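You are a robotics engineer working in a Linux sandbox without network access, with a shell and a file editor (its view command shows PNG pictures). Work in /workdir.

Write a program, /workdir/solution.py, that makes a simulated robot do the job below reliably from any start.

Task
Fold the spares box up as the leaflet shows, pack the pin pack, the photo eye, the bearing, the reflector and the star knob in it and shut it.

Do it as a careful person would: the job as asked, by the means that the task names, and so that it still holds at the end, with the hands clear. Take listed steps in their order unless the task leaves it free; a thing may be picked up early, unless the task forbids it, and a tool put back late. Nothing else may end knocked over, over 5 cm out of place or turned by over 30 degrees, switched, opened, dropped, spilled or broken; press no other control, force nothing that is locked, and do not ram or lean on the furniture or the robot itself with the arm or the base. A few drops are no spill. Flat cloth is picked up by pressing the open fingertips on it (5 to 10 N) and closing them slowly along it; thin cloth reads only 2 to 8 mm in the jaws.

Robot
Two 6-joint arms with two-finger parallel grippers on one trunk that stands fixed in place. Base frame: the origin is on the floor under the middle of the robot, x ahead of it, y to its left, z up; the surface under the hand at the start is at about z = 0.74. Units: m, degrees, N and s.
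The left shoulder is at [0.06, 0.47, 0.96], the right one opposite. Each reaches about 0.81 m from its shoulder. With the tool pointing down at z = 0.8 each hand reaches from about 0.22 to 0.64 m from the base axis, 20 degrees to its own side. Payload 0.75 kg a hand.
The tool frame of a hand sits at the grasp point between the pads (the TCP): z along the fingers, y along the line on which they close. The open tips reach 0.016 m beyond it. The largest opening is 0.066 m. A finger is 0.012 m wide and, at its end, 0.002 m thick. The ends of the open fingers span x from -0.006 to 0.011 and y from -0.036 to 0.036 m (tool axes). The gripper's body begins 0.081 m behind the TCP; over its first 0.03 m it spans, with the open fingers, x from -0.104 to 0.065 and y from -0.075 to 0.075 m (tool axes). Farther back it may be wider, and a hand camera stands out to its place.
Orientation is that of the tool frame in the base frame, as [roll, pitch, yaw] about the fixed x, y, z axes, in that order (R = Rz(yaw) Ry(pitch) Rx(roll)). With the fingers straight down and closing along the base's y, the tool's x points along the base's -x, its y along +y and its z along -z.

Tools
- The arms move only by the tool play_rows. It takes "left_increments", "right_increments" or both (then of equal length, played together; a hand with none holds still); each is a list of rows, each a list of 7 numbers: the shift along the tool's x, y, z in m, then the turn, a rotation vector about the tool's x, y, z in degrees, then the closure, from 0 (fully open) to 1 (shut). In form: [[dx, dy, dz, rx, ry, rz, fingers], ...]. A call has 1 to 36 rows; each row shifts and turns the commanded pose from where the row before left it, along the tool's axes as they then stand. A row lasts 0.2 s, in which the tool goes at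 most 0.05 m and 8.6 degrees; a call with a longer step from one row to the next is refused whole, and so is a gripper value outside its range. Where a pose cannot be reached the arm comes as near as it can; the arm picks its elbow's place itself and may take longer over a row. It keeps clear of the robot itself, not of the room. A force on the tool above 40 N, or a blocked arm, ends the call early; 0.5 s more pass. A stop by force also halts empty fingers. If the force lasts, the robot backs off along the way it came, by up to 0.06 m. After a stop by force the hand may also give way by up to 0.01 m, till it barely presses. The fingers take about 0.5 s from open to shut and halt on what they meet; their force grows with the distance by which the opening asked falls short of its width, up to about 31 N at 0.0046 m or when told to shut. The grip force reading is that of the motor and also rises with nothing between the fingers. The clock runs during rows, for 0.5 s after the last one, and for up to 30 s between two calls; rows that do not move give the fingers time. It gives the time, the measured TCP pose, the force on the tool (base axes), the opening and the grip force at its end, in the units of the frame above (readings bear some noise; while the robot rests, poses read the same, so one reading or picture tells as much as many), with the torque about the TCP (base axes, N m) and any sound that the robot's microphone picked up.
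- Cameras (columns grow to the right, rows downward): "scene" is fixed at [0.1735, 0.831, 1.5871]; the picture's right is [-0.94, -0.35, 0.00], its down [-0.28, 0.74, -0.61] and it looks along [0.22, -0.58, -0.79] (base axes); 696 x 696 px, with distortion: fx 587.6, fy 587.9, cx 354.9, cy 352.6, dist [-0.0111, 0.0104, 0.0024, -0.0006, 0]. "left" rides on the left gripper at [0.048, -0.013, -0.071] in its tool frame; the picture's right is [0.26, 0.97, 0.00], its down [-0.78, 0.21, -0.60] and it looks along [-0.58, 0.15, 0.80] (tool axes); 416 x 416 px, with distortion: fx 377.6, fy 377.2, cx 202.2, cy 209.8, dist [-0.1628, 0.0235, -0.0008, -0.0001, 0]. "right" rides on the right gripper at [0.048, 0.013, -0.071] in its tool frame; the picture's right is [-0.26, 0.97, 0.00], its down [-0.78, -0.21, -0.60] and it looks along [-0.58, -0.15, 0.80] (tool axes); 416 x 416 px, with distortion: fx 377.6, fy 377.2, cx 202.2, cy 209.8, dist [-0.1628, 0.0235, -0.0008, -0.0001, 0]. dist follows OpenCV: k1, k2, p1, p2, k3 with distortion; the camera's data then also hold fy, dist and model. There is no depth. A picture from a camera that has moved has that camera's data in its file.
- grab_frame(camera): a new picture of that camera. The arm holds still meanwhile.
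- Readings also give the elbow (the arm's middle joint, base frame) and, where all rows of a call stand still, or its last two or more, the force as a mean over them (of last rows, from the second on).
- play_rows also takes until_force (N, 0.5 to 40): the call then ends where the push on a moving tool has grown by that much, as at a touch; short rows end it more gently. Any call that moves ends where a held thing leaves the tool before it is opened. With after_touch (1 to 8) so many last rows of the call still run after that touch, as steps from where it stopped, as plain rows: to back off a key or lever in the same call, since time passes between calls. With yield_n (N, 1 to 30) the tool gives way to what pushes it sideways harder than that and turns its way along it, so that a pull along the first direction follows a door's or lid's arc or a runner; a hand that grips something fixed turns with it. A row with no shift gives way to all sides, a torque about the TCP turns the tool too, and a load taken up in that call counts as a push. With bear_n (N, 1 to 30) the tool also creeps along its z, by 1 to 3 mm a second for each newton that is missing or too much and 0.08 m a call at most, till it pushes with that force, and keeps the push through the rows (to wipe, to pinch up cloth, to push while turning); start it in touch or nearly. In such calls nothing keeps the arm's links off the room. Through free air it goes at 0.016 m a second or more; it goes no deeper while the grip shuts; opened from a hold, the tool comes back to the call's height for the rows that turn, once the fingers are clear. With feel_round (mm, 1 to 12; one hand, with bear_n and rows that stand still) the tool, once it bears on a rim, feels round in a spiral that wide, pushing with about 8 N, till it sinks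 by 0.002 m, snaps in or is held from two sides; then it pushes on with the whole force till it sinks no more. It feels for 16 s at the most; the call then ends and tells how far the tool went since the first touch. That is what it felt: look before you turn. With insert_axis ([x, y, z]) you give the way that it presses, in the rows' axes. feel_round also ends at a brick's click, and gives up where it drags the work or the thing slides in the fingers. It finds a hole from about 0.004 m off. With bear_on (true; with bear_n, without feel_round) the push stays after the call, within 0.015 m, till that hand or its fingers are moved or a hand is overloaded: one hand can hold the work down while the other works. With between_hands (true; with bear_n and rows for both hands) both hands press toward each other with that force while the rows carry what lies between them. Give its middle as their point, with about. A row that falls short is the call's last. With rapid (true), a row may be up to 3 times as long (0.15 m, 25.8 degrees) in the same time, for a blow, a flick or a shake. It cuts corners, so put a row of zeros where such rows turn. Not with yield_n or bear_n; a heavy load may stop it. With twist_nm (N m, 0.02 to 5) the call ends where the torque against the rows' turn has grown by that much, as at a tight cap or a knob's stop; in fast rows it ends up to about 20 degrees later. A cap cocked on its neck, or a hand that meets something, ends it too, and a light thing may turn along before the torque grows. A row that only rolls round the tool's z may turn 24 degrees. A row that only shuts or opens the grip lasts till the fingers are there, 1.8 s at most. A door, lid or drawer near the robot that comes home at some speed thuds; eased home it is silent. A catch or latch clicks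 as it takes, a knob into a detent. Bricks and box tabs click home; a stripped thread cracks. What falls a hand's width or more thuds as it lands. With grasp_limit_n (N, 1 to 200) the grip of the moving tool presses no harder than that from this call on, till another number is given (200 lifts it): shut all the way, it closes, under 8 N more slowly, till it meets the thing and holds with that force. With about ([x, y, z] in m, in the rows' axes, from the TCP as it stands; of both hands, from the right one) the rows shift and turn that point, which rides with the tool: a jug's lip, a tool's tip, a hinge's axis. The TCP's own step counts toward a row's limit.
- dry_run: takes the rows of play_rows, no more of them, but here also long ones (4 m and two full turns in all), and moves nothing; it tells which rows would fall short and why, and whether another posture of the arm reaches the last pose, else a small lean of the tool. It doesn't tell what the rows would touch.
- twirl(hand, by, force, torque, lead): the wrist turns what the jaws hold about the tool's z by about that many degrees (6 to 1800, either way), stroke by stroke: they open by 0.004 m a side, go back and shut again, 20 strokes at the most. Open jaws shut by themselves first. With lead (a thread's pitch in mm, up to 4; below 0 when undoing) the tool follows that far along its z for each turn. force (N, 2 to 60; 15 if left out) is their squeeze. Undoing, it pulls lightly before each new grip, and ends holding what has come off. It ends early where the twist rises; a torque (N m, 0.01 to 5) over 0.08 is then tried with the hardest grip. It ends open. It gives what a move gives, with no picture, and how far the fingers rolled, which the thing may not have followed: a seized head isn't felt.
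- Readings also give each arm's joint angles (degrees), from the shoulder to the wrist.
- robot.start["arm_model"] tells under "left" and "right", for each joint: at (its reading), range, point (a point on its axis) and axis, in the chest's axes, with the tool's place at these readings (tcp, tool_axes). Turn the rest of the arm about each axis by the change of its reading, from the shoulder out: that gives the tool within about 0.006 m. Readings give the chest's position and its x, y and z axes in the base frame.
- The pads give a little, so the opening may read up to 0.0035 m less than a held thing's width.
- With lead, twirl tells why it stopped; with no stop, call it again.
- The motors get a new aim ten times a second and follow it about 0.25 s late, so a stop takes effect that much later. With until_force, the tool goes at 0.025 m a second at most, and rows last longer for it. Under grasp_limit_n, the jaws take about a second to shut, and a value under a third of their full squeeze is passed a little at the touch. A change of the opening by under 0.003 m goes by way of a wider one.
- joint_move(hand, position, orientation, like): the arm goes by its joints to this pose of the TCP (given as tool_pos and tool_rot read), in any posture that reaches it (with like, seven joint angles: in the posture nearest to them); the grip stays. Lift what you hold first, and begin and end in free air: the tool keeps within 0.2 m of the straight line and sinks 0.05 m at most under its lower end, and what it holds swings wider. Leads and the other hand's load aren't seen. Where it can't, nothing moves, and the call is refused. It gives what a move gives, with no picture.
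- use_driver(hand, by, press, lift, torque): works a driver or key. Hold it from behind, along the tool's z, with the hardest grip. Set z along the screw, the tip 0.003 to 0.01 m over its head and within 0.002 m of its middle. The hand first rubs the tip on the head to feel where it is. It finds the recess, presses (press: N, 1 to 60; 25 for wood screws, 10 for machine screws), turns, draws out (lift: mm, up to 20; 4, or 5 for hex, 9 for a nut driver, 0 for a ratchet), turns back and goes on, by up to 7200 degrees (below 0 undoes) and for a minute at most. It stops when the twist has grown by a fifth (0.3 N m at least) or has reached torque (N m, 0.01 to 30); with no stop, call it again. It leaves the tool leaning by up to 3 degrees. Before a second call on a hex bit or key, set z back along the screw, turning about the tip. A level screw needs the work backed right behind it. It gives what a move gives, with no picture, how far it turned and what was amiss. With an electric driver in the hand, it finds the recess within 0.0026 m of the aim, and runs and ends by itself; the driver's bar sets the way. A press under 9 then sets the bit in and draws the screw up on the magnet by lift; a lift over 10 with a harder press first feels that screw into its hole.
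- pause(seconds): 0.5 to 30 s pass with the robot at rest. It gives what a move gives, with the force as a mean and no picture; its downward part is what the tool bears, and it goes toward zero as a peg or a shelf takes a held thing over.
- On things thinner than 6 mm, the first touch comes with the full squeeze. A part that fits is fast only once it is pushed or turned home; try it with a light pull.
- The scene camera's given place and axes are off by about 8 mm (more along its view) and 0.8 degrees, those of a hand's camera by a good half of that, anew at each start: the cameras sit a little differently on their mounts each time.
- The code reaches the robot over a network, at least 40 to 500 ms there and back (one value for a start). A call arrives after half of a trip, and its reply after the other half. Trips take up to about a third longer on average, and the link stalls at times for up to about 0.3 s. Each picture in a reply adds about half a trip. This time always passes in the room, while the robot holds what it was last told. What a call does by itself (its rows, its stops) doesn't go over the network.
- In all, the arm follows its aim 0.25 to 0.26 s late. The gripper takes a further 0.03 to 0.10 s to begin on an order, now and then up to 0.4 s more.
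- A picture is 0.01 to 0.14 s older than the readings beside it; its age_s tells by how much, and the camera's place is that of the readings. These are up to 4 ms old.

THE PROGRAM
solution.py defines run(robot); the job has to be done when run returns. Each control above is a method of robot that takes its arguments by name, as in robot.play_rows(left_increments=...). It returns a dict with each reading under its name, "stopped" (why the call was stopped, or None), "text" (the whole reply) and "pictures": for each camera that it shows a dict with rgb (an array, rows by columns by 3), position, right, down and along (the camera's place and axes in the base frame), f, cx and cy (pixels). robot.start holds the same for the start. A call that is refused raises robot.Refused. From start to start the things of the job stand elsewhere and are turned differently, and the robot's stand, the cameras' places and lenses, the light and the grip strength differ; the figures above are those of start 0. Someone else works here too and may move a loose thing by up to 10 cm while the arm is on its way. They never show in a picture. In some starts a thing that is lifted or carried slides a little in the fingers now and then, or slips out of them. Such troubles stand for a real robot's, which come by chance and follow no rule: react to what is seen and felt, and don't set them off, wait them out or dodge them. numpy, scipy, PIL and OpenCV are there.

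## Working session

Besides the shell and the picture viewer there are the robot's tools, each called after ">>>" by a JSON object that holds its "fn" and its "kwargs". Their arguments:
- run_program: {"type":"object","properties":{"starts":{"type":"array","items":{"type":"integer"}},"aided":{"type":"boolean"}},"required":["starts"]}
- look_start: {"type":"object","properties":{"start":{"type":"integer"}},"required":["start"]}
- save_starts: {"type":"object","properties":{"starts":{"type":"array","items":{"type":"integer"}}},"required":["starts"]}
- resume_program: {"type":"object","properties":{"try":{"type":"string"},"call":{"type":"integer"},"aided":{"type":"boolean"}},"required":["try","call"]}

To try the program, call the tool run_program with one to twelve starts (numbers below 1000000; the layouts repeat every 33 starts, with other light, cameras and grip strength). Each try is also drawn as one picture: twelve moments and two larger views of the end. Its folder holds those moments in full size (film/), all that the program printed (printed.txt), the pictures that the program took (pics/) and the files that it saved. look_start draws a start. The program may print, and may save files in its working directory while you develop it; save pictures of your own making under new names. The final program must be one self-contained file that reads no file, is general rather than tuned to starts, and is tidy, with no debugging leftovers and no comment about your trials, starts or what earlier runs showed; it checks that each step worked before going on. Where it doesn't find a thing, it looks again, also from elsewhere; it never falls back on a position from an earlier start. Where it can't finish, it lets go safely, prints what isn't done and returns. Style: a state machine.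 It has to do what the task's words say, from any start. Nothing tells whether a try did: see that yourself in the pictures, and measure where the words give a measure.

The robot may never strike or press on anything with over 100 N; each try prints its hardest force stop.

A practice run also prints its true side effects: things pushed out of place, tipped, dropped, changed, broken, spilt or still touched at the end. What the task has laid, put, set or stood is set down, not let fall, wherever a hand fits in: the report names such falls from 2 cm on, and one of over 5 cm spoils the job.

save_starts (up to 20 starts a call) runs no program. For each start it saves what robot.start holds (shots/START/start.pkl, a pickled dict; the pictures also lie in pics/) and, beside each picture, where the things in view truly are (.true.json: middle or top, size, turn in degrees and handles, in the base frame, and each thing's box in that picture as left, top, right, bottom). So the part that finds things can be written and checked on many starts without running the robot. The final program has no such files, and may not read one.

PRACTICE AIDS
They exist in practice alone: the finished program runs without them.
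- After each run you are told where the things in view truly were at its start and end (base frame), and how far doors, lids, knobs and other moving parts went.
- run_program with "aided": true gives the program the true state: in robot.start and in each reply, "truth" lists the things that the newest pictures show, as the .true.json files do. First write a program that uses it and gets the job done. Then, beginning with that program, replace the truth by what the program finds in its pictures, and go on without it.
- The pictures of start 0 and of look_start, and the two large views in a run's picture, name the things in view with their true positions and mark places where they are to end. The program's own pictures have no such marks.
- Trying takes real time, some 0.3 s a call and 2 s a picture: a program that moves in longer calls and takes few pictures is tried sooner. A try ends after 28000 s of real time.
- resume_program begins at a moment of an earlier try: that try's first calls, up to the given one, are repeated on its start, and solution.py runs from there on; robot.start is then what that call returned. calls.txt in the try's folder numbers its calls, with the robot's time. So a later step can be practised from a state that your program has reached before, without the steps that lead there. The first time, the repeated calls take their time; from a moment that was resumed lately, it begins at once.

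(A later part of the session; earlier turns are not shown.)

```bash
cd /workdir && wc -l lib/*.py && cat lib/l_job.py
```

```text
   153 lib/a_geo.py
    84 lib/b_box.py
   185 lib/c_see.py
   202 lib/d_est.py
   224 lib/e_arm.py
    59 lib/f_fold.py
   100 lib/g_find.py
   123 lib/h_parts.py
   222 lib/i_bench.py
   245 lib/j_handle.py
   324 lib/k_folder.py
   316 lib/l_job.py
   119 lib/x_dev.py
  2356 total


# ---------------------------------------------------------------- the job, as a state machine

MOST_TROUBLES = 24
READY_TO_PACK = {**dict.fromkeys(CREASES, 90), 'back': 43, 'lid': 2, 'flap': 45}


class Job(Folder):
    """Each state looks at what is still to do, does one step of it, checks that step and names the next state."""

    # What each state is for, and how often it may come up.
    STATES = {
        'survey': ('finding the box and the parts', 4),
        'calibrate': ('matching the hands to the cameras', 6),
        'make_room': ('moving the parts out of the way', 20),
        'fold_sides': ('folding up the sides', 30),
        'clear_stand': ('making room for the folded box', 12),
        'fold_front_ears': ('folding in the front ears', 20),
        'lift_front': ('lifting the front wall', 12),
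        'roll_front': ('rolling the front wall in', 9),
        'fold_back_ears': ('folding in the back ears', 12),
        'crease_lid': ('creasing the wings and the flap', 32),
        'raise_back': ('raising the back wall', 10),
        'pack': ('packing the parts', 28),
        'shut': ('shutting the lid', 6),
    }

    def __init__(self, robot):
        super().__init__(robot)
        self.state, self.visits, self.troubles, self.shaken = 'survey', Counter(), 0, False
        self.calibrated, self.origin = set(), None

    def run(self):
        while self.state:
            self.visits[self.state] += not self.shaken
            if self.visits[self.state] > self.STATES[self.state][1] or self.troubles > MOST_TROUBLES:
                return self.give_up()
            self.step()
        print('The box is folded, packed and shut.')

    def step(self):
        try:
            if self.shaken:
                self.recover()
            else:
                self.state, self.stuck = getattr(self, self.state)(), 0
        except (Trouble, self.robot.Refused) as trouble:
            print(f'Trouble while {self.STATES[self.state][0]}: {trouble}')
            self.troubles, self.stuck, self.shaken = self.troubles + 1, self.stuck + 1, True

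    def clear_hands(self):
        """Puts back what is held, lets go of the box and goes to rest."""
        for hand in ('right', 'left'):
            arm = self.arm[hand]
            if arm.load and arm.opening > arm.load.width - 10:
                place, p, R = self.origin
                self.travel(hand, p + 25 * Z, R)
                self.set_down(hand, place, p, R)
            arm.load = None
            self.withdraw(hand)
        self.rest('right', 'left')

    def recover(self):
        self.clear_hands()
        if self.box_found:
            self.take_stock()
        self.shaken = False

    def give_up(self):
        states = list(self.STATES)
        print('Not done: ' + ', '.join(self.STATES[state][0] for state in states[states.index(self.state):]) + '.')
        for _ in range(3):
            try:
                return self.clear_hands()
            except (Trouble, self.robot.Refused) as trouble:
                print(f'Trouble while letting go: {trouble}')

    def take_stock(self):
        """With the arms at rest: finds the box and the parts anew, and the table's edges while the blank is untouched."""
        view, before = self.picture('scene'), self.box
        self.find_box(view)
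        if not self.visits['make_room']:
            self.table = Table(view)
        for part in self.parts:
            if part.packed:
                part.p, part.yaw = self.box.at(*before.local(part.p)), part.yaw + self.box.yaw - before.yaw
        self.find_parts(view)

    # ---- where the box is worked on

    def stand(self, fold=None):
        """The box squared up before the robot, where both arms reach it and its wings lie on the table."""
        x = max(self.table.near + 134, 388)
        return Box(vec(x, 2 - 0.85 * (x - 388), 0), np.eye(3), {**self.box.fold, **(fold or {})})

    def sweep_of(self, *boxes):
        """The outline of the table that the box covers on its way through these places."""
        return hull_of(np.concatenate([np.r_[box_cloud(box), [box.at(0, -195 if box.fold['front'] < 60 else -100)]] for box in boxes]))

    def shift_one(self, parts, *boxes):
        """Moves one of the parts out of the box's way to its stand through these places, if need be from hand to hand.

        Tells whether there was a way.
        """
        way, later = self.sweep_of(self.box, *boxes, self.stand({'side-': 85, 'side+': 85})), self.stand(READY_TO_PACK)
        return any(self.shift(part, way, later, 'right', 'right') or self.shift(part, way, later, 'left', 'left')
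                   or all(grip.hand == 'left' for grip in self.grips(part))
                   and self.shift(part, self.sweep_of(self.box), self.box, 'left', 'right') for part in parts)

    def must_shift(self, parts, *boxes):
        """If the parts stay out of reach time and again, the box gives way to them first."""
        if self.stuck > 2 and max(self.box.fold['side-'], self.box.fold['side+']) > 60 and not self.grips(parts[0]):
            self.back_off(parts[0])
        if not self.shift_one(parts, *boxes):
            raise Trouble(f'there is no way to move the {parts[0].name}')

    def clear_way(self, *boxes):
        """Moves one part that lies in the box's way through these places, if any does; tells whether one did."""
        self.hunt_parts()
        way = self.sweep_of(self.box, *boxes)
        in_the_way = [part for part in self.parts if not part.packed and outside(way, part.points()).min() < 14]
        if in_the_way:
            self.must_shift(in_the_way, *boxes)
        return bool(in_the_way)

    def bring(self, goal):
        for hand in HANDS:
            self.let_go(hand)
        if self.clear_way(goal):
            return
        if max(self.box.fold['side-'], self.box.fold['side+']) > 60:
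            self.carry(goal)
        else:
            self.drag(goal.p)

    def in_place(self, nearer=34):
        """Tells whether the box is at its stand, or at most so much nearer; if not, takes a step to bring it there."""
        x, y, _ = self.box.p - self.stand().p
        if -nearer < x < 20 and abs(y) < 25 and abs(self.box.yaw) < 6:
            return True
        self.bring(self.stand())
        return False

    # ---- the states

    def survey(self):
        self.rest(*HANDS)
        self.take_stock()
        return 'calibrate'

    def calibrate(self):
        """Each hand camera sees the blank from three postures, which tells how far that arm's readings are off."""
        hand = next(hand for hand in HANDS if hand not in self.calibrated)
        self.rest(OTHER[hand])
        target = min((self.box.at(0, y) for y in (-70, 200)), key=lambda p: p[1] if hand == 'right' else 0)
        options, used = self.viewpoints(hand, target, (230, 300, 380, 460, 540)), []
        for _ in range(min(5, len(options))):
            choice = max(options, key=lambda o: -o[0] / 4 + (min(np.linalg.norm(o[2] - wrist) for wrist in used) if used
                                                            else -abs(o[2][0]) - abs(o[2][2])))
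            options = [option for option in options if option is not choice]
            self.travel(hand, *choice[1], WIDEST)
            if self.sight_box(hand):
                used.append(choice[2])
            if len(used) == 3:
                break
        else:
            raise Trouble(f'the {hand} camera does not see the box well')
        self.calibrated.add(hand)
        if len(self.calibrated) < len(HANDS):
            return 'calibrate'
        self.rest(hand)
        self.take_stock()
        return 'make_room'

    def make_room(self):
        """Working the sides draws the blank to and fro, so it needs some room."""
        shifted = [Box(self.box.at(x, 0), self.box.R) for x in (-30, 20)]
        return 'make_room' if self.clear_way(*shifted) else 'fold_sides'

    def fold_sides(self):
        """The nearer side comes first, as working the farther one draws the blank towards the table's edge."""
        least = 85 if self.visits['fold_sides'] < 18 else 80
        sides = sorted((name for name in ('side-', 'side+') if self.box.fold[name] < least), key=lambda name: self.box.on(name, *PANELS[name][1])[0])
        if not sides:
            return 'clear_stand'
        for name in sorted(sides, key=lambda name: self.box.fold[name] < 5):
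            margin, crease = self.plan_crease('left', name, self.box)
            if margin > (2 if crease.fold < 5 else 0):
                self.work(crease)
                return 'fold_sides'
        turning = max(self.box.fold['side-'], self.box.fold['side+']) > 60
        places = [Box(vec(max(self.table.near + 150, 388), y, 0), np.eye(3) if turning else self.box.R, self.box.fold)
                  for y in sorted(range(20, 381, 60), key=lambda y: abs(y - self.box.p[1]))]
        self.bring(max(places, key=lambda box: min(8, max(self.plan_crease('left', name, box)[0] for name in sides))))
        return 'fold_sides'

    def clear_stand(self):
        """Parts that the folded box would hem in are moved while the hands can still get at them."""
        self.hunt_parts()
        later = self.stand(READY_TO_PACK)
        hemmed = [part for part in self.parts if all(grip.merit < 3 for grip in self.grips(part, later))]
        if self.visits['clear_stand'] < 9 and self.shift_one(hemmed):
            return 'clear_stand'
        return 'fold_front_ears'

    def fold_front_ears(self):
        """They are left short of square, so that they spring against the front wall and stay clear of the inner wall."""
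        ears = [name for name in ('front ear-', 'front ear+') if self.box.fold[name] < 72]
        if not ears:
            self.let_go('left')
            return 'lift_front'
        if self.in_place():
            self.hold('left', 70, 35, 20)
            margin, pitches = self.plan_ear(ears[0])
            if margin > 0:
                self.turn_ear(ears[0], pitches, 1.5 if self.box.fold[ears[0]] < 55 else 5)
            else:
                self.bring(self.stand())
        return 'fold_front_ears'

    def lift_front(self):
        """The inner wall is lifted a little, so that a finger can get under it."""
        crease = self.plan_crease('right', 'inner', self.box)[1]
        if crease.fold + self.box.fold['front'] > 7:
            return 'roll_front'
        if self.in_place():
            self.work(crease)
        return 'lift_front'

    def roll_front(self):
        """The wall is locked once both tabs have clicked, or once it has stood several pressings."""
        standing = self.box.fold['front'] > 75
        if standing and (self.clicks >= 2 or self.visits['roll_front'] > 5):
            self.let_go('left')
            return 'fold_back_ears'
        if self.in_place():
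            self.hold('left', 5, 43, 21)
            if standing:
                self.straddle_front()
            else:
                self.roll()
            self.press_home()
        return 'roll_front'

    def fold_back_ears(self):
        ears = [name for name in ('back ear-', 'back ear+') if self.box.fold[name] < 88]
        if not ears:
            self.let_go('right')
            return 'crease_lid'
        if self.in_place(9):
            self.hold('right', -8, 30, 18)
            self.sweep(ears[0])
        return 'fold_back_ears'

    def crease_lid(self):
        """The wings are bent well past square to clear the sides; the flap stays springy, as its spring holds the lid shut."""
        names = [name for name, least in (('wing-', 90), ('wing+', 90), ('flap', 38)) if self.box.fold[name] < least]
        if not names:
            return 'raise_back'
        margin, crease = self.plan_crease('left', names[0], self.box)
        if margin > 0:
            self.work(crease, 105 if names[0] == 'flap' else 135)
        else:
            self.bring(self.stand())
        return 'crease_lid'

    def raise_back(self):
        fold = self.box.fold
        if fold['back'] > 32:
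            self.let_go('right')
            return 'pack'
        if self.in_place():
            self.hold('right', -8, 30, 18)
            if fold['back'] + 0.77 * fold['lid'] < 8:
                self.lift_lid()
            else:
                self.push_up()
        return 'raise_back'

    def astray(self, part):
        """Tells whether a part is still to be packed, or lies so far off its berth that it is in the way."""
        if not part.packed:
            return True
        x, y, _ = self.box.local(part.points()).T
        return bool(np.abs(x).max() > 73 or y.min() < -64 or y.max() > 68 or abs(self.box.local(part.p)[0] - part.berth[0]) > 8)

    def pack(self):
        self.hunt_parts()
        parts = list(filter(self.astray, self.parts))
        if not parts:
            return 'shut'
        if self.in_place():
            for part in parts:
                if plan := self.packing_plan(part):
                    self.stow(part, *plan)
                    break
            else:
                self.must_shift(parts)
        return 'pack'

    def shut(self):
        if self.box.fold['lid'] < 86 and self.in_place():
            self.lean_lid()
            self.tuck()
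            self.rest('left')
        self.wait(8)
        self.look('right', 'scene', shift=6, enough=0.4)
        if self.box.fold['lid'] + self.box.fold['back'] < 175:
            return 'shut'
        self.rest(*HANDS)
        return None


def run(robot):
    Job(robot).run()
```

```bash
cd /workdir && cat lib/k_folder.py
```

```text
# ---------------------------------------------------------------- the folds

PIN_FORCE = 20.0
EAR_PEAK = 164


def profile(box, tip, lean, gap, finger=1, push=None, pitch=0):
    """A waypoint in the box's middle plane: the rear (1) or front (-1) fingertip at (y, z), the tips leaning to the rear."""
    middle = np.array(tip) - finger * gap / 2 * vec(cos(lean), sin(lean))
    return to(box.at(0, *middle), box.R @ tool(0, lean, 90) @ rot(pitch * Y), gap, None if push is None else box.R @ vec(0, *push))


def on_outside(name, distance, off=0, **fold):
    """(y, z) in the box's axes of a point on the outer face of the lid or its flap, at a distance from their crease."""
    return Box(np.zeros(3), np.eye(3), fold).on(name, 0, PANELS[name][1][1] + distance, -CARD / 2 - off)[1:]


class Folder(Handler):
    """The strokes that fold the box."""

    # ---- flaps that lie on the table

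    def plan_crease(self, hand, name, box):
        """The best way to work a crease on a box standing so, with its margin."""
        cloud, plans = self.obstacles(box=False), []
        for along, pitch in product((0, -30, 30) if 'side' in name else (0,), (0,) if name == 'inner' else (0, 10, -10, 20, -20)):
            crease = Crease(box, hand, name, along, pitch)
            inside = crease.stance(42)
            poses = [crease.inner(-inside, z, -2, WIDEST) for z in (3, 75)] + [crease.inner(-35, 3, roll, 50) for roll in (14, 28, 42)]
            support = self.table.margin(crease.point(WIDEST - inside, 0)) - 3
            plans.append((min(support, self.ease(hand, poses, cloud)) - abs(pitch) / 20 - abs(along) / 60, crease))
        return max(plans, key=lambda plan: plan[0])

    def work(self, crease, peak=135):
        """Works a crease once more, and looks how far it then stays folded."""
        hand, arm = crease.hand, self.arm[crease.hand]
        p, R = crease.inner(-crease.stance(42), 75, 0, WIDEST)[:2]
        if np.linalg.norm(arm.p - p) > 40 or np.linalg.norm(rotvec(arm.R.T @ R)) > 20:
            self.rest(OTHER[hand])
            self.travel(hand, p, R, WIDEST)
            self.look(hand, shift=4)
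            crease.follow(self.box)
        flatten = peak >= 135 and crease.fold > (58 if 'side' in crease.name else 48)
        inside, roll = crease.stance(crease.length + 4 if flatten else 42), 0 if flatten else -1.7 if crease.fold < 5 else -1
        self.move(**{hand: [crease.inner(-inside, crease.length * sin(min(crease.fold, 90)) + 12, roll, WIDEST)]}, free=True)
        self.look(hand)
        crease.follow(self.box)
        self.move(**{hand: [crease.inner(-inside, 6, roll, WIDEST)]})
        self.move(**{hand: [crease.inner(-inside, CARD, roll, WIDEST), to(push=-PIN_FORCE * Z)]}, stride=4)
        pinned, fold = self.inner_finger(crease), crease.fold
        try:
            if flatten:
                self.flatten(crease, inside)
            else:
                self.doubt(crease.name, *((10, 0, 24) if fold < 5 else (42, 28, 56, fold, 70) if fold < 31 else
                                          (0.53 * peak, 0.42 * peak, 0.64 * peak, fold)))
                self.stroke(crease, inside, self.ground_outer_finger(crease, inside, roll), peak)
        except Stopped:
            pass
        self.belief.expect_box(self.box.p + 0.7 * (self.inner_finger(crease) - pinned) * heading(crease.heading))
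        self.unpin(crease)
        self.look(hand, 'scene', shift=9)
        if fold >= 5 and self.box.fold[crease.name] < 22:
            self.belief.expect_fold(crease.name, 0, 0.2)

    def inner_finger(self, crease):
        arm = self.arm[crease.hand]
        p, R = arm.pose
        return (p - crease.origin) @ heading(crease.heading) - arm.opening / 2 * abs(R[:, 1] @ heading(crease.heading))

    def ground_outer_finger(self, crease, inside, roll):
        """Rolls the pinned hand till its torque tells that the outer fingertip just clears the table."""
        def tipping():
            return self.arm[crease.hand].torque @ heading(crease.heading + 90)
        while crease.fold < 3 and tipping() > 0.1 and roll > -6:
            roll -= 0.7
            self.move(**{crease.hand: [crease.inner(-inside, CARD, roll, WIDEST)]})
        while tipping() < 0.4 and roll < 2:
            roll += 0.4
            self.move(**{crease.hand: [crease.inner(-inside, CARD, roll, WIDEST)]})
        return roll

    def stroke(self, crease, inside, roll, peak):
        """The outer finger takes the flap by its edge and lifts it as the hand rolls about the inner finger."""
        hand, fold = crease.hand, crease.fold
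        fresh = fold < 5
        end = roll + (42 if crease.name == 'inner' else 27) * crease.length / 63 if fresh else 42
        rolls, width, grip = np.linspace(roll, end, 9)[1:], crease.contact(inside, fold, roll)[0], 16.5 if fresh else 11
        if fold < 31:
            gap = crease.contact(inside, crease.rolling(inside, fold, roll, rolls)[-1], end)[0] - 10
            self.move(**{hand: [crease.inner(-inside, CARD, roll, width, gap), to(), to()]}, grip=grip)
            inside += np.clip(self.arm[hand].opening + 1.5 - width, -3, 3)
            path = [crease.inner(-inside, CARD, r, crease.contact(inside, f, r)[0] - 1.5, gap, crease.force(min(3, (r + 3) / 4), PIN_FORCE))
                    for f, r in zip(crease.rolling(inside, fold, roll, rolls), rolls)]
        else:
            widths = [crease.contact(inside, np.interp(r, [roll, end], [fold + 10, peak]), r)[0] for r in rolls]
            path = [crease.inner(-inside, CARD, roll, width - 2, width - 6), to(), to()]
            path += [crease.inner(-inside, CARD, r, w, w - 2, crease.force(3, PIN_FORCE)) for w, r in zip(widths, rolls)]
        self.move(**{hand: path}, turn=1.5 if fresh else 2.7, grip=grip)
        if fresh:
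            self.wait(3)

    def flatten(self, crease, inside):
        """Bends a flap that already stands right over towards its parent, and keeps it so for a moment.

        A side cannot go as far as a wing, as its ears then meet the walls and splay.
        """
        def way(fold, roll, push):
            return crease.inner(-inside, CARD, roll, min(WIDEST, crease.contact(inside, fold, roll)[0]), None, push)
        start, side = min(crease.fold, 95), 'side' in crease.name
        self.doubt(crease.name, *((87, 97, 76) if side else (98, 85, 110)), crease.fold)
        for ear in ('front ear', 'back ear') * side:
            self.doubt(ear + crease.name[-1], -14, -32, 0)
        path = [way(f, np.interp(f, [start, 115, 150, 172], [0, 40, 40, 15]), crease.force(np.interp(f, [start, 100, 135, 160], [0, 4, 4, 0]), PIN_FORCE))
                for f in np.linspace(start, 161 if side else 172, 15)]
        self.move(**{crease.hand: path}, turn=3, grip=25)
        self.wait(8 if side else 4)
        self.move(**{crease.hand: [way(f, r, -PIN_FORCE * Z) for f, r in ((140, 28), (110, 20), (85, 5))]})

    def unpin(self, crease):
        """Rolls the hand upright about the inner finger as the jaws open, and lifts it."""
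        arm = self.arm[crease.hand]
        u, width = self.inner_finger(crease), arm.opening
        roll = np.degrees(np.arcsin(arm.R[:, 2] @ heading(crease.heading)))
        push = -min(0.45 * PIN_FORCE, np.linalg.norm(arm.push)) * Z
        self.move(**{crease.hand: [crease.inner(u, CARD, roll, width, arm.gap, push)]})
        arm.gap = width
        path = [crease.inner(u, CARD, roll * (1 - t), width + (WIDEST - width) * t)
                for t in np.linspace(0, 1, max(3, int((WIDEST - width) / 6)))[1:]]
        self.move(**{crease.hand: path + [to(), to(push=0), crease.inner(u, 75, 0, WIDEST)]}, turn=5, free=True)

    # ---- ears and walls

    def ear_grip(self, name, pitches, fold, side=None, above=0):
        """The pose that pinches a front ear. While it turns, its side is tilted out, which lifts its tip over the grooves."""
        sign, wall = 1 if name.endswith('+') else -1, 'side' + name[-1]
        p = self.box.but({wall: side or 83, name: fold}).on(name, sign * (106.5 + above), -112)
        axes = self.box.but({wall: side or 89, name: fold}).frames()[name][0] @ np.c_[-sign * Y, Z, -sign * X]
        return p, axes @ rot(np.interp(fold, [70, 165], pitches) * Y)

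    def plan_ear(self, name):
        """The hand's pitch at the start and the end of a front ear's turn, with the margin that this leaves."""
        cloud = self.obstacles('right', box=False)

        def margin(pitches):
            poses = [self.ear_grip(name, pitches, fold) for fold in np.linspace(-10, EAR_PEAK, 12)]
            return self.ease('right', poses + [self.ear_grip(name, pitches, fold, 89, 45) for fold in (-10, 100)], cloud, 10)
        return max(((margin(pitches) - np.abs(pitches).sum() / 20, pitches) for pitches in ((0, 0), (0, 10), (10, 10), (-10, -10), (-10, 10))))

    def turn_ear(self, name, pitches, seconds):
        """Pinches a front ear, turns it right over about its crease, keeps it so for some seconds and leads it back."""
        def lying(above):
            return self.ear_grip(name, pitches, max(self.box.fold[name], -10), self.box.fold['side' + name[-1]], above)
        self.travel('right', *lying(45), WIDEST)
        self.look('right', shift=2)
        self.move(right=[to(*lying(32), 44), to(*lying(0))], stride=10, free=True)
        self.move(right=[to(gap=0), to(), to()], grip=200)
        start = max(self.box.fold[name], -10)
        self.doubt(name, 82, 65, 97, 45, start)
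        if not 0.7 < self.arm['right'].opening < 6:
            raise Trouble('the ear is not in the fingers')
        self.move(right=[to(*self.ear_grip(name, pitches, fold)) for fold in np.linspace(start, EAR_PEAK, 23)], turn=8)
        self.wait(seconds)
        self.move(right=[to(*self.ear_grip(name, pitches, fold)) for fold in np.linspace(EAR_PEAK, 100, 9)]
                  + [to(gap=30), to(), to(), to(*self.ear_grip(name, pitches, 100, 89, 45))], turn=8, stride=12, free=True)
        self.look_at_front()

    def look_at_front(self):
        self.travel('right', *self.aimed('right', self.box.at(0, -85, 30), 225, self.box.yaw + 55, 55), WIDEST)
        self.look('right', 'scene')

    def ear_sweep(self, name, fold, outer=95, off=0):
        """The waypoint with one finger on a back ear's outer face, or so far off it, and the other outside its side."""
        x, y = 89.5 - 37 * sin(fold) + (10 + off) * cos(fold), 76 + 37 * cos(fold) + (10 + off) * sin(fold)
        outer = max(outer, x)
        return to(self.box.at((1 if name.endswith('+') else -1) * (x + outer) / 2, y, 24), self.box.R @ tool(-90, 25, -90), outer - x)

    def sweep(self, name):
        """Sweeps a back ear round with one finger while the other backs up the side, and then squeezes it against the side."""
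        sign = 1 if name.endswith('+') else -1
        p, R = self.ear_sweep(name, min(self.box.fold[name], 85))[:2]
        self.travel('left', p + 55 * Z, R, WIDEST)
        self.look('left', shift=2)
        start = min(self.box.fold[name], 85)
        p, R, gap, _ = self.ear_sweep(name, start, off=7 if start > 20 else 13)
        self.move(left=[to(p + 45 * Z, R, gap), to(), to(), to(p)], stride=10, free=True, grip=200)
        if self.arm['left'].pose[0][2] > p[2] + 6:
            self.doubt(name, start, start - 20, start + 20)
            raise Trouble('the fingers came down on the ear')
        self.doubt(name, 98, 82, 112, 60, start)
        path = [self.ear_sweep(name, fold, np.interp(fold, [110, 150], [95, 91])) for fold in np.linspace(start, 150, 16)]
        self.move(left=path + [to(self.box.at(sign * 85.5, 41, 24), gap=0), to(), to()], stride=8)
        self.wait(4)
        self.move(left=[to(gap=22), to(), to()])
        overlook = self.aimed('left', self.box.at(sign * 50, 85, 25), 190, self.box.yaw - 90, 55)
        self.move(left=[to(self.arm['left'].p + 48 * Z), to(*overlook, WIDEST)], stride=15, free=True)
        self.look('left', 'scene')

    def roll(self):
        """The right hand scoops the front wall up and rolls the inner wall over and in; it ends astride both."""
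        arm = self.arm['right']
        from_flat = ((104, 1, 36), (90, 1, 36), (85, 7, 36), (80, 14, 38), (77, 25, 40), (77, 37, 40), (77, 50, 37), (77, 63, 32), (77, 76, 26), (77, 88, 20))
        from_half_way = ((104, 5, 42), (42, 16, 42), (38, 40, 42), (38, 65, 40), (38, 86, 35), (58, 86, 22))
        arc = from_flat if self.box.fold['front'] < 22 else from_half_way

        def scoop():
            return [profile(self.box, (-79 - r * cos(a), CARD / 2 + r * sin(a)), lean, 0) for r, a, lean in arc]

        def astride(y, z, lean, outer, push=(0, 0)):
            return profile(self.box, (y, z), lean, (y - outer) / cos(lean), push=push)
        self.travel('right', scoop()[0][0] + 60 * Z, scoop()[0][1], WIDEST)
        self.look('right', shift=2)
        self.move(right=[to(gap=0), to(), to(scoop()[0][0] + 10 * Z), scoop()[0]], stride=10, free=True, grip=200)
        self.doubt(('front', 'top', 'inner'), (89, 80, 99), (50, 50, 47), (51, 31, 69), (50, 20, 40), (42, 5, 20), (22, 4, 15), (3, 2, 12))
        self.move(right=scoop()[1:], stride=8, turn=4, grip=200)
        if self.arm['left'].pose[0][2] > CARD + 6:
            raise Trouble('the box tips up instead of the front wall')
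        for stage in ([(-90, 60, 20, -90), (-78, 58, 20, -78, (5, 0)), (-67, 55, 20, -94, (6, -7)), (-64, 48, 15, -94, (2, -12))],
                      [(-61, 42, 10, -88, (0, -11))], [(-54, 34, 5, -88, (0, -7)), (-47, 25, 0, -87, (0, -5))],
                      [(-47, 14, 0, -85, (0, -2)), (-50, 7, 0, -83)]):
            self.move(right=[astride(*way) for way in stage], stride=4, turn=4)
            if stage[-1][1] == 42 and arm.pose[0][2] + arm.opening / 2 * sin(10) > 46:
                raise Trouble('the inner wall does not go down')
        self.move(right=[astride(-57, 6, 0, -82), astride(-62, 7, 0, -81)], stride=4)

    def straddle_front(self):
        """Sets the right hand's fingers astride the front wall that stands rolled in."""
        self.travel('right', self.box.at(0, -72, 85), self.box.R @ tool(0), WIDEST)
        self.look('right', shift=2)
        self.doubt(('front', 'top', 'inner'), (89, 80, 99), (50, 50, 47))
        self.move(right=[to(self.box.at(0, -72, 60), gap=40), to(self.box.at(0, -72, 7))], stride=8)

    def press_home(self):
        """Pinches the front and inner walls together at their foot, lifts them till the tabs pass the base, and presses these in."""
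        self.move(right=[to(gap=0), to(), to()], grip=200)
        for force in (6, 12, 18):
            self.move(right=[to(self.box.at(0, -74, 8), push=force * Z), to(), to()])
            if self.arm['right'].opening < 10:
                break
        for force in (12, 22, 28, 33):
            if self.clicks < 2:
                self.move(right=[to(push=-force * Z), to(), to()])
        self.move(right=[to(push=0), to(gap=40), to(), to(), to(self.box.at(0, -74, 85), gap=WIDEST)], stride=15, free=True)
        self.look_at_front()

    def lift_lid(self):
        """The left hand pinches the flap and lifts the lid by it, so that a finger can get under the lid afterwards."""
        def way(angle, out=22):
            box, flap = self.box, max(self.box.fold['flap'], 42)
            return to(box.but({'back': 0.65 * angle, 'lid': 0.35 * angle, 'flap': flap}).on('flap', 0, 272.5 + out),
                      box.R @ tool(0, 90 - angle - flap, -90))
        self.travel('left', *way(0, 72)[:2], 44)
        self.look('left')
        self.move(left=[to(*way(0, 60)[:2], 34), way(0)], stride=10, free=True)
        self.move(left=[to(gap=0), to(), to()], grip=200)
        if not 0.7 < self.arm['left'].opening < 6:
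            raise Trouble('the flap is not in the fingers')
        path = [way(a) for a in (*np.linspace(0, 55, 10), 44, 33, 22)] + [to(gap=34), to(), to(), way(22, 75), to(gap=WIDEST)]
        self.doubt(('back', 'lid'), (13, 0), (25, 0), (0, 0), (37, 2), (10, 12), (0, 15))
        self.move(left=path, stride=15, free=True)
        self.look('left', 'scene')

    def push_up(self):
        """The left hand slides under the lid and pushes the back wall upright for a moment."""
        box, start = self.box, max(20, self.box.fold['back'] + self.box.fold['lid'] - 10)
        path = [profile(box, on_outside('lid', np.interp(t, [30, 90], [120, 50]), np.interp(t, [20, 65], [22, 0]),
                                        back=0.85 * t, lid=0.15 * t), -50, 0) for t in np.linspace(start, 107, 12)]
        self.travel('left', box.at(0, 315, 50), path[0][1], 0)
        self.move(left=[to(box.at(0, 305, 10)), to(box.at(0, 255, 12))], stride=12, free=True)
        self.doubt(('back', 'lid'), (44, 3), (56, 3), (30, 3), (15, 2), (40, 18), (25, 25))
        self.move(left=path, stride=15)
        self.wait(5)
        self.move(left=path[:1:-1] + [to(path[2][0] + box.R @ vec(0, 110, 10))], free=True)
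        self.rest('left')
        self.look('scene', 'right')

    def lean_lid(self):
        """With the right hand as a stop before the box, the left one leans the lid over and stays astride its crease."""
        box = self.box

        def way(t):
            back = min(0.85 * t, 90)
            tip = on_outside('lid', np.interp(t, [40, 95], [120, 57]), np.interp(t, [20, 65], [22, 0]), back=back, lid=t - back)
            return profile(self.box, tip, -np.interp(t, [105, 140], [50, 42]), np.interp(t, [80, 110], [0, 64]), -1,
                           np.interp(t, [60, 105], [0, 6]) * vec(-sin(t), cos(t)))
        self.rest('left')
        self.travel('right', box.at(0, -105, 90), box.R @ tool(0, 40, 90), WIDEST)
        self.look('right', 'scene', shift=4)
        self.move(right=[to(gap=0), to()] + [profile(self.box, (y, 36), 40, 0) for y in (-95, -82)], stride=10, free=True, grip=200)
        self.travel('left', way(35)[0] + box.R @ vec(0, 85, 0), way(35)[1], 0)
        self.doubt(('back', 'lid'), (90, 52), (90, 38), (90, 66), (103, 25), (75, 45), (55, 25), (45, 5))
        self.move(left=[way(t) for t in np.linspace(35, 142, 16)], stride=15)
        self.insist('left', 1.5, 12, 2)

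    def tuck(self):
        """The right hand takes lid and flap between its fingers, bends the flap under and leads it in behind the front wall."""
        def astride(front, rear, push=None):
            span = np.subtract(rear, front)
            return profile(self.box, front, bearing(span), np.linalg.norm(span), -1, push, -15)

        def way(lid, flap, push=None, off=0):
            front = on_outside('flap', 27, off, back=90, lid=lid, flap=flap)
            return astride(front, on_outside('lid', np.clip(50 - front[0], 112, 136), off, back=90, lid=lid), push)

        def low(y, z, lid, push=None):
            return astride((y, z), on_outside('lid', 112, back=90, lid=lid), push)
        over = way(56, self.box.fold['flap'])
        self.move(right=[to(self.box.at(0, -125, 45)), to(self.box.at(0, -125, 175), over[1], 50), to(over[0] + 55 * Z)], free=True)
        self.look('right', 'scene', enough=0.35)
        flap = self.box.fold['flap']
        self.doubt(('back', 'lid', 'flap'), (88, 93, 86), (88, 75, 70), (85, 60, 60), (70, 50, 55), (50, 45, 55), (45, 30, 50), (85, 60, 0))
        self.move(right=[way(56, flap, off=10)] + [way(lid, flap, (0, -2)) for lid in (56, 62, 68)], stride=8)
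        self.insist('right', 1.5, 6, 1)
        self.move(left=[to(push=-1.5 * self.box.R[:, 1]), to()])
        self.move(right=[way(68, flap + t * (112 - flap), (4 * t, -3)) for t in np.linspace(0, 1, 8)], stride=5)
        self.insist('right', 2, 9, 1)
        self.move(right=[way(73, 108), low(-64.5, 55, 77.5), low(-67, 55, 80)], stride=4)
        self.move(right=[low(-78, 56, 84, (0, -4)), to(), to()], stride=4)
        self.move(right=[low(-90, 52, 91, (0, -8)), to(), to()], stride=4)
        self.wait(10)
        self.move(right=[to(push=0), to(self.arm['right'].p + 70 * Z)], stride=10, free=True)
        self.move(left=[to(push=0), to(self.arm['left'].p + self.box.R @ vec(0, 50, 50))], stride=10, free=True)
```

```bash
cd /workdir && cat lib/j_handle.py lib/f_fold.py
```

```text
# ---------------------------------------------------------------- moving parts and the box about

def peering(p, R):
    """The pose from which the hand camera has a gripping place in full view."""
    return p - 62 * R[:, 2] + 33 * R[:, 0], R


def grip_pose(part, place, yaw, pitch, roll=0):
    """The pose in which a part that lies at a place is held: pitched along the part, and rolled across it."""
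    level = part.level + 5 * abs(sin(pitch)) + part.width / 2 * abs(sin(roll))
    return place + level * Z, rot(roll * heading(yaw)) @ tool(yaw, pitch, yaw)


Grip = namedtuple('Grip', 'merit hand yaw pitch roll')


class Handler(Bench):
    """Takes and sets down the parts, and carries the box."""

    # ---- parts

    def grips(self, part, box=None):
        """The ways to grip a part where it lies beside the box, the best first; after repeated trouble tighter ones count too."""
        cloud, found = self.obstacles(box=box, without=part), []
        rolls = [roll for roll in (0, -12, 12, -20, 20) if part.level + part.width * abs(sin(roll)) < part.height - 3]
        for hand in HANDS:
            outwards = bearing(part.p - SHOULDER[hand])
            yaws = part.yaw + vec(0, 180) if part.period else outwards + vec(0, -30, 30, -60, 60, -90, 90)
            for yaw, pitch, roll in product(yaws, (15, 5, 24, 33, 40, -15, -30), rolls if part.period else [0]):
                p, R = grip_pose(part, part.p, yaw, pitch, roll)
                margin = self.ease(hand, [(p, R), (p + 40 * Z, R), peering(p, R)], cloud, part.width + 24)
                if margin > 1 - 3 * min(self.stuck, 3):
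                    found.append(Grip(margin - abs(pitch - 12) / (8 if part.period else 3) - abs(roll) / 2 - abs(wrap(yaw - outwards)) / 60, hand, yaw, pitch, roll))
        return sorted(found, reverse=True)

    def take(self, part, grip):
        """Looks at a part from close by and lifts it. Tells whether it did; if the part lies otherwise, the grip needs planning anew."""
        hand, arm, expected, turned = grip.hand, self.arm[grip.hand], part.p, part.yaw
        self.rest(OTHER[hand])
        self.travel(hand, *peering(*grip_pose(part, part.p, *grip[2:])), WIDEST)
        if not part.spot(self.picture(hand), 45):
            self.seek(part, hand)
            return False
        turned = wrap(part.yaw - turned, 180) if part.period else 0
        p, R = grip_pose(part, part.p, grip.yaw + turned, grip.pitch, grip.roll)
        if np.linalg.norm(part.p - expected) > 25 or abs(turned) > 20 or min(room(hand, p + up * Z, R) for up in (0, 34)) < 0.5:
            return False
        self.move(**{hand: [to(p + 34 * Z, R, min(WIDEST, part.width + (10 if part.packed else 24)))]}, stride=20, free=True)
        self.move(**{hand: [to(p + 6 * Z), to(p), to()]}, stride=9)
        if arm.pose[0][2] > p[2] + 6:
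            raise Trouble(f'the fingers came down on the {part.name}')
        self.move(**{hand: [to(gap=0), to(), to(), to()]}, grip=20)
        if not -4 < arm.opening - part.width < 5:
            raise Trouble(f'the {part.name} is not rightly in the fingers')
        arm.load, part.packed = part, False
        self.origin, part.p = (part.p, p, R), None
        self.move(**{hand: [to(p + 22 * Z)]}, stride=8, free=True)
        if arm.opening < part.width - 7:
            raise Trouble(f'the {part.name} has slipped')
        return True

    def set_down(self, hand, place, p, R):
        """From just above a place: lowers the held part onto it, lets go and lifts the hand."""
        arm = self.arm[hand]
        part = arm.load
        if arm.opening < part.width - 10:
            arm.load = None
            raise Trouble(f'the {part.name} has slipped')
        self.move(**{hand: [to(p + 12 * Z, R)]}, stride=10, free=True)
        self.move(**{hand: [to(p - 1.5 * Z), to()]}, stride=3)
        if arm.pose[0][2] > p[2] + 6 and place is not self.origin[0]:
            raise Trouble(f'the {part.name} has come down on something')
        arm.load, part.p, part.yaw = None, place, bearing(-R[:, 0])
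        arm.gap = arm.opening
        self.move(**{hand: [to(gap=arm.opening + 9), to(), to(), to(p + 30 * Z)]}, stride=10)
        self.move(**{hand: [to(*raised(hand, p, R, 75))]}, free=True)

    def free_spots(self, part, hand, keep_out):
        """Places on the table for a part, lying along the line from the shoulder, the handiest first."""
        spots = Raster((self.table.near + 30, self.table.right + 30), (720, 620), 14).points.reshape(-1, 3)
        reach = np.linalg.norm((spots - SHOULDER[hand])[:, :2], axis=1)
        cost = np.maximum(reach - 480, 0) + 0.3 * np.linalg.norm(spots - part.p, axis=1)
        usable = (reach < 710) & (outside(keep_out, spots) > 36)
        others = self.obstacles(without=part)
        others = others[others[:, 2] < 60, :2]
        for spacing in (34, 24):
            for spot in spots[usable][cost[usable].argsort()]:
                yaw = bearing(spot - SHOULDER[hand])
                points = part.points(spot, yaw)
                if (self.table.margin(points).min() > 18 and outside(keep_out, points).min() > spacing - 6
                        and np.linalg.norm(others[:, None] - points[:, :2], axis=2).min() > spacing):
                    yield spot, yaw

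    def shift(self, part, keep_out, later, giver, taker):
        """The giver moves a part outside an outline, to where the taker can get it beside the later box; tells whether there was a way."""
        cloud, walls = self.obstacles(without=part), box_cloud(later)
        grips = sorted({grip.pitch: grip for grip in reversed(self.grips(part)) if grip.hand == giver}.values(), reverse=True)
        for spot, outwards in self.free_spots(part, taker, keep_out) if grips else ():
            again = (grip_pose(part, spot, outwards, pitch) for pitch in (15, 24, 33))
            if all(self.ease(taker, [pose, peering(*pose)], np.r_[cloud, walls], part.width + 24) < 6 for pose in again):
                continue
            for change, grip, lying in product((0, -12, 12), grips, (outwards, outwards + 180)):
                p, R = grip_pose(part, spot, lying, grip.pitch + change)
                if grip.merit > grips[0].merit - 6 and self.ease(giver, [(p, R), (p + 40 * Z, R)], cloud, part.width + 12) > 6:
                    if self.take(part, grip):
                        self.travel(giver, p + 25 * Z, R, height=part.level + 36)
                        self.set_down(giver, spot, p, R)
                    return True
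        return False

    def berth(self, part, lying, pitch):
        """A part's place in the box, and the pose that holds it there."""
        place = self.box.at(*part.berth, CARD)
        return place, *grip_pose(part, place, self.box.yaw + lying, pitch)

    def packing_plan(self, part):
        """The best grip with which a part can be put into its berth, with the hand's heading and pitch there."""
        cloud, plans, margins = self.obstacles(without=part), [], {}
        for hand, lying, pitch in product(HANDS, (90, -90), (15, 5, 21, -10)):
            _, p, R = self.berth(part, lying, pitch)
            margin = min(self.ease(hand, [(p, R)], cloud[cloud[:, 2] > 55], part.width + 5),
                         self.ease(hand, [(p + 65 * Z, R)], cloud, part.width, part))
            if margin > 0:
                margins[hand, lying, pitch] = margin - abs(wrap(lying - bearing(p - SHOULDER[hand]))) / 30
        for grip, ((hand, lying, pitch), margin) in product(self.grips(part), margins.items()):
            if hand == grip.hand and abs(pitch - grip.pitch) <= 12 and abs(grip.roll) <= 12:
                plans.append((grip.merit + margin - abs(pitch - grip.pitch) / 4, grip, lying, pitch))
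        return max(plans)[1:] if plans else None

    def stow(self, part, grip, lying, pitch):
        """Puts a part into its berth, and looks whether it lies there."""
        hand = grip.hand
        if not self.take(part, grip):
            return
        _, p, R = self.berth(part, lying, pitch)
        self.travel(hand, p + 60 * Z, R, height=p[2] + 60)
        self.look(hand, 'scene', shift=4)
        place, p, R = self.berth(part, lying, pitch)
        self.move(**{hand: [to(p + 52 * Z, R)]}, free=True)
        self.set_down(hand, place, p, R)
        part.packed = True
        self.travel(hand, *peering(part.p + 45 * Z, R), WIDEST)
        view = self.look(hand, shift=4)
        if not part.spot(view, 35):
            self.seek(part, hand)

    # ---- the box

    def courses(self, goal, cloud):
        """Runs of boxes from where the box stands to a goal that keep it clear of things and of the robot, the plainest first."""
        def spare(b):
            x = (b.p + points @ b.R.T)[:, 0]
            return vec(outside(outline, b.local(low)).min(), x[points[:, 2] > 12].min() - PLATFORM_EDGE, (x.min() - 80) / 2)
        box = self.box
        points, low = box.local(box_cloud(box)), cloud[cloud[:, 2] < 60]
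        start, end = (np.r_[b.at(0, 60)[:2], b.yaw] for b in (box, goal))
        outline, found = hull_of(points), []
        wanted = np.minimum(15, spare(box) - 2)
        turns = [turn for turn in wrap(goal.yaw - box.yaw) + vec(0, -360, 360) if abs(turn) < 250]
        for via, turn in product([None, *product((370, 410, 330, 450), (200, 280, 360, 440, 120))], turns):
            end[2] = start[2] + turn
            keys = [start, end] if via is None else [start, np.r_[via, start[2]], np.r_[via, end[2]], end]
            stands = np.concatenate([np.linspace(a, b, int(max(np.linalg.norm((b - a)[:2]) / 30, abs(b - a)[2] / 8)) + 2)[1:]
                                     for a, b in zip(keys, keys[1:])])
            boxes = [Box(vec(x, y, 0) - rot(yaw * Z) @ vec(0, 60, 0), rot(yaw * Z), box.fold) for x, y, yaw in stands]
            found.append((min(0, *((spare(b) - wanted).min() for b in boxes)), boxes))
        return sorted(found, key=lambda f: -f[0])

    def carry(self, goal):
        """Pinches a side that stands up and carries the box by it."""
        cloud, plans = self.obstacles(box=False), []
        holds = [(sign, mark, hand, yaw, pitch) for hand in HANDS for pitch in (0, -15, 15, -30) for yaw in (-90, 90)
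                 for sign, mark in ((-1, '-'), (1, '+')) if self.box.fold['side' + mark] > 60]

        def pinch(box, sign, mark, hand, yaw, pitch):
            fold = box.fold['side' + mark]
            fold += np.clip(91 - fold, 0, 6)
            return (box.at(sign * (86.5 + 22 * cos(fold)), 45, CARD / 2 + 22 * sin(fold)),
                    box.R @ tool(yaw, sign * (fold - 90), 0) @ rot(pitch * Y))
        for (lack, boxes), hold in product(self.courses(goal, cloud), holds):
            plans.append((lack + self.ease(hold[2], [pinch(b, *hold) for b in [self.box] + boxes], cloud, 30), boxes, hold))
            if plans[-1][0] > 7:
                break
        margin, boxes, hold = max(plans, key=lambda plan: plan[0])
        if margin < -10:
            raise Trouble('there is no way to carry the box')
        hand = hold[2]
        self.rest(OTHER[hand])
        p, R = pinch(self.box, *hold)
        self.travel(hand, p - 55 * R[:, 2], R, WIDEST)
        self.look(hand, shift=4)
        p, R = pinch(self.box, *hold)
        self.move(**{hand: [to(p - 35 * R[:, 2], R, 30), to(p)]}, stride=10, free=True)
        self.move(**{hand: [to(gap=0), to(), to()]}, grip=200)
        if not 0.7 < self.arm[hand].opening < 6:
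            raise Trouble('the side of the box is not in the fingers')
        path = [pinch(b, *hold) for b in [self.box] + boxes]
        self.move(**{hand: [to(p + 4 * Z, R) for p, R in path] + [to(*path[-1])]}, stride=16, turn=4.5, holding=True)
        self.belief.expect_box(goal.p, goal.yaw)
        p, R = path[-1]
        self.move(**{hand: [to(gap=30), to(), to(), to(p - 55 * R[:, 2])]}, stride=15, free=True)
        self.look(hand, 'scene', shift=8)

    def back_off(self, part):
        """Carries the box a little way, to where it leaves the hands most room at a part."""
        cloud = self.obstacles(box=False)
        places = [Box(self.box.p + 70 * heading(a), self.box.R, self.box.fold) for a in range(0, 360, 45)]
        places = [box for box in places if self.table.margin(box.p) > 70 and self.courses(box, cloud)[0][0] > -3]
        if places:
            self.carry(max(places, key=lambda box: max((grip.merit for grip in self.grips(part, box)), default=-99)))

    def drag(self, p):
        """Slides the flat blank under a fingertip."""
        cloud, plans = self.obstacles(box=False), []
        start = self.box.at(0, 55, CARD)
        end = start + p - self.box.p
        for hand, lean in product(HANDS, (0, 15, 30)):
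            outwards = bearing(start - SHOULDER[hand])
            R = tool(outwards, lean, outwards)
            plans.append((self.ease(hand, [(start, R), (start + 50 * Z, R), (end, R)], cloud, 0) - lean / 10, hand, lean, R))
        _, hand, _, R = max(plans, key=lambda plan: plan[0])
        self.rest(OTHER[hand])
        self.travel(hand, start + 50 * Z, R, 0)
        self.move(**{hand: [to(start), to(push=-8 * Z), to(end), to(), to(push=0)]}, stride=8)
        self.belief.expect_box(self.box.p + (self.arm[hand].pose[0] - start))
        self.move(**{hand: [to(end + 70 * Z)]}, free=True)
        self.look(hand, 'scene', shift=12)

    def hold(self, hand, y, lean, force):
        """Presses the base down with the shut fingers of one hand, which leans away to its own side."""
        if self.arm[hand].push.any():
            return
        R = tool(0, lean, 90 * MIRROR[hand])
        self.rest(OTHER[hand])
        self.travel(hand, self.box.at(0, y, 75), self.box.R @ R, WIDEST)
        self.look(hand, 'scene', shift=4)
        self.move(**{hand: [to(gap=0), to(), to(self.box.at(0, y, CARD + 5), self.box.R @ R)]}, stride=14, free=True, grip=200)
        self.move(**{hand: [to(self.box.at(0, y, CARD)), to(push=-force * Z)]}, stride=4)

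    def let_go(self, hand):
        arm = self.arm[hand]
        if arm.push.any():
            self.move(**{hand: [to(push=0), to(arm.p + 75 * Z)]}, stride=15, free=True)


# ---------------------------------------------------------------- folding a flap that lies on the table, with one hand

class Crease:
    """The upright plane across a crease whose parent panel lies on the table: u points outwards, z up.

    The inner finger stands on the parent and the outer finger works the flap. Roll swings the tips outwards.
    """

    def __init__(self, box, hand, name, along, pitch):
        self.hand, self.name, self.along, self.pitch = hand, name, along, pitch
        self.follow(box)
        facing = bearing(self.origin - SHOULDER[hand])
        self.side = 1 if abs(wrap(self.heading - 90 - facing)) < 90 else -1

    def follow(self, box):
        """Takes place and fold from the box. The inner wall and the narrow wall top before it count as one flap."""
        parent, at, out, _ = PANELS['top' if self.name == 'inner' else self.name]
        self.length = (np.subtract(PANELS[self.name][3], at) @ out).max()
        self.fold = box.fold['top'] + 0.87 * box.fold['inner'] if self.name == 'inner' else box.fold[self.name]
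        self.origin = box.on(parent, *(at + self.along * vec(-out[1], out[0]))) * (1, 1, 0)
        self.heading = bearing(box.R @ vec(*out, 0))

    def point(self, u, z):
        return self.origin + u * heading(self.heading) + z * Z

    def axes(self, roll):
        return tool(self.heading - 90 * self.side, roll, self.heading) @ rot(self.pitch * max(0, roll) / 42 * Y)

    def force(self, inwards, down):
        return -inwards * heading(self.heading) - down * Z

    def inner(self, u, z, roll, width, gap=None, push=None):
        """The waypoint that puts the inner finger's tip at (u, z)."""
        tip = self.point(u + width / 2 * cos(roll), z + width / 2 * sin(roll))
        return to(tip, self.axes(roll), width if gap is None else gap, push)

    def skin(self, fold):
        """(u, z) of the edge of the flap's outer face."""
        return vec(self.length * cos(fold) + CARD / 2 * sin(fold), CARD / 2 + self.length * sin(fold) - CARD / 2 * cos(fold))

    def stance(self, most):
        """How far inside the crease the inner finger can stand with the outer one just clear of the flap."""
        return min(WIDEST - 2.5 - self.skin(max(self.fold, 0))[0], most)

    def contact(self, inside, fold, roll):
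        """The gap at which the outer finger meets the flap, and how far above its tip the flap's edge then is."""
        u, z = self.skin(fold) + (inside, -CARD)
        width, depth = u * cos(roll) + z * sin(roll), z * cos(roll) - u * sin(roll)
        if fold - roll > 90:
            width = (inside * sin(fold) + CARD / 2) / sin(fold - roll)
        return width, depth

    def rolling(self, inside, fold, roll, rolls):
        """The folds that the flap passes when its edge sticks to the rolling outer finger."""
        folds = np.arange(0.0, 135, 0.25)
        depth = self.contact(inside, fold, roll)[1]
        return [folds[np.argmin([abs(self.contact(inside, f, r)[1] - depth) for f in folds])] for r in rolls]
```

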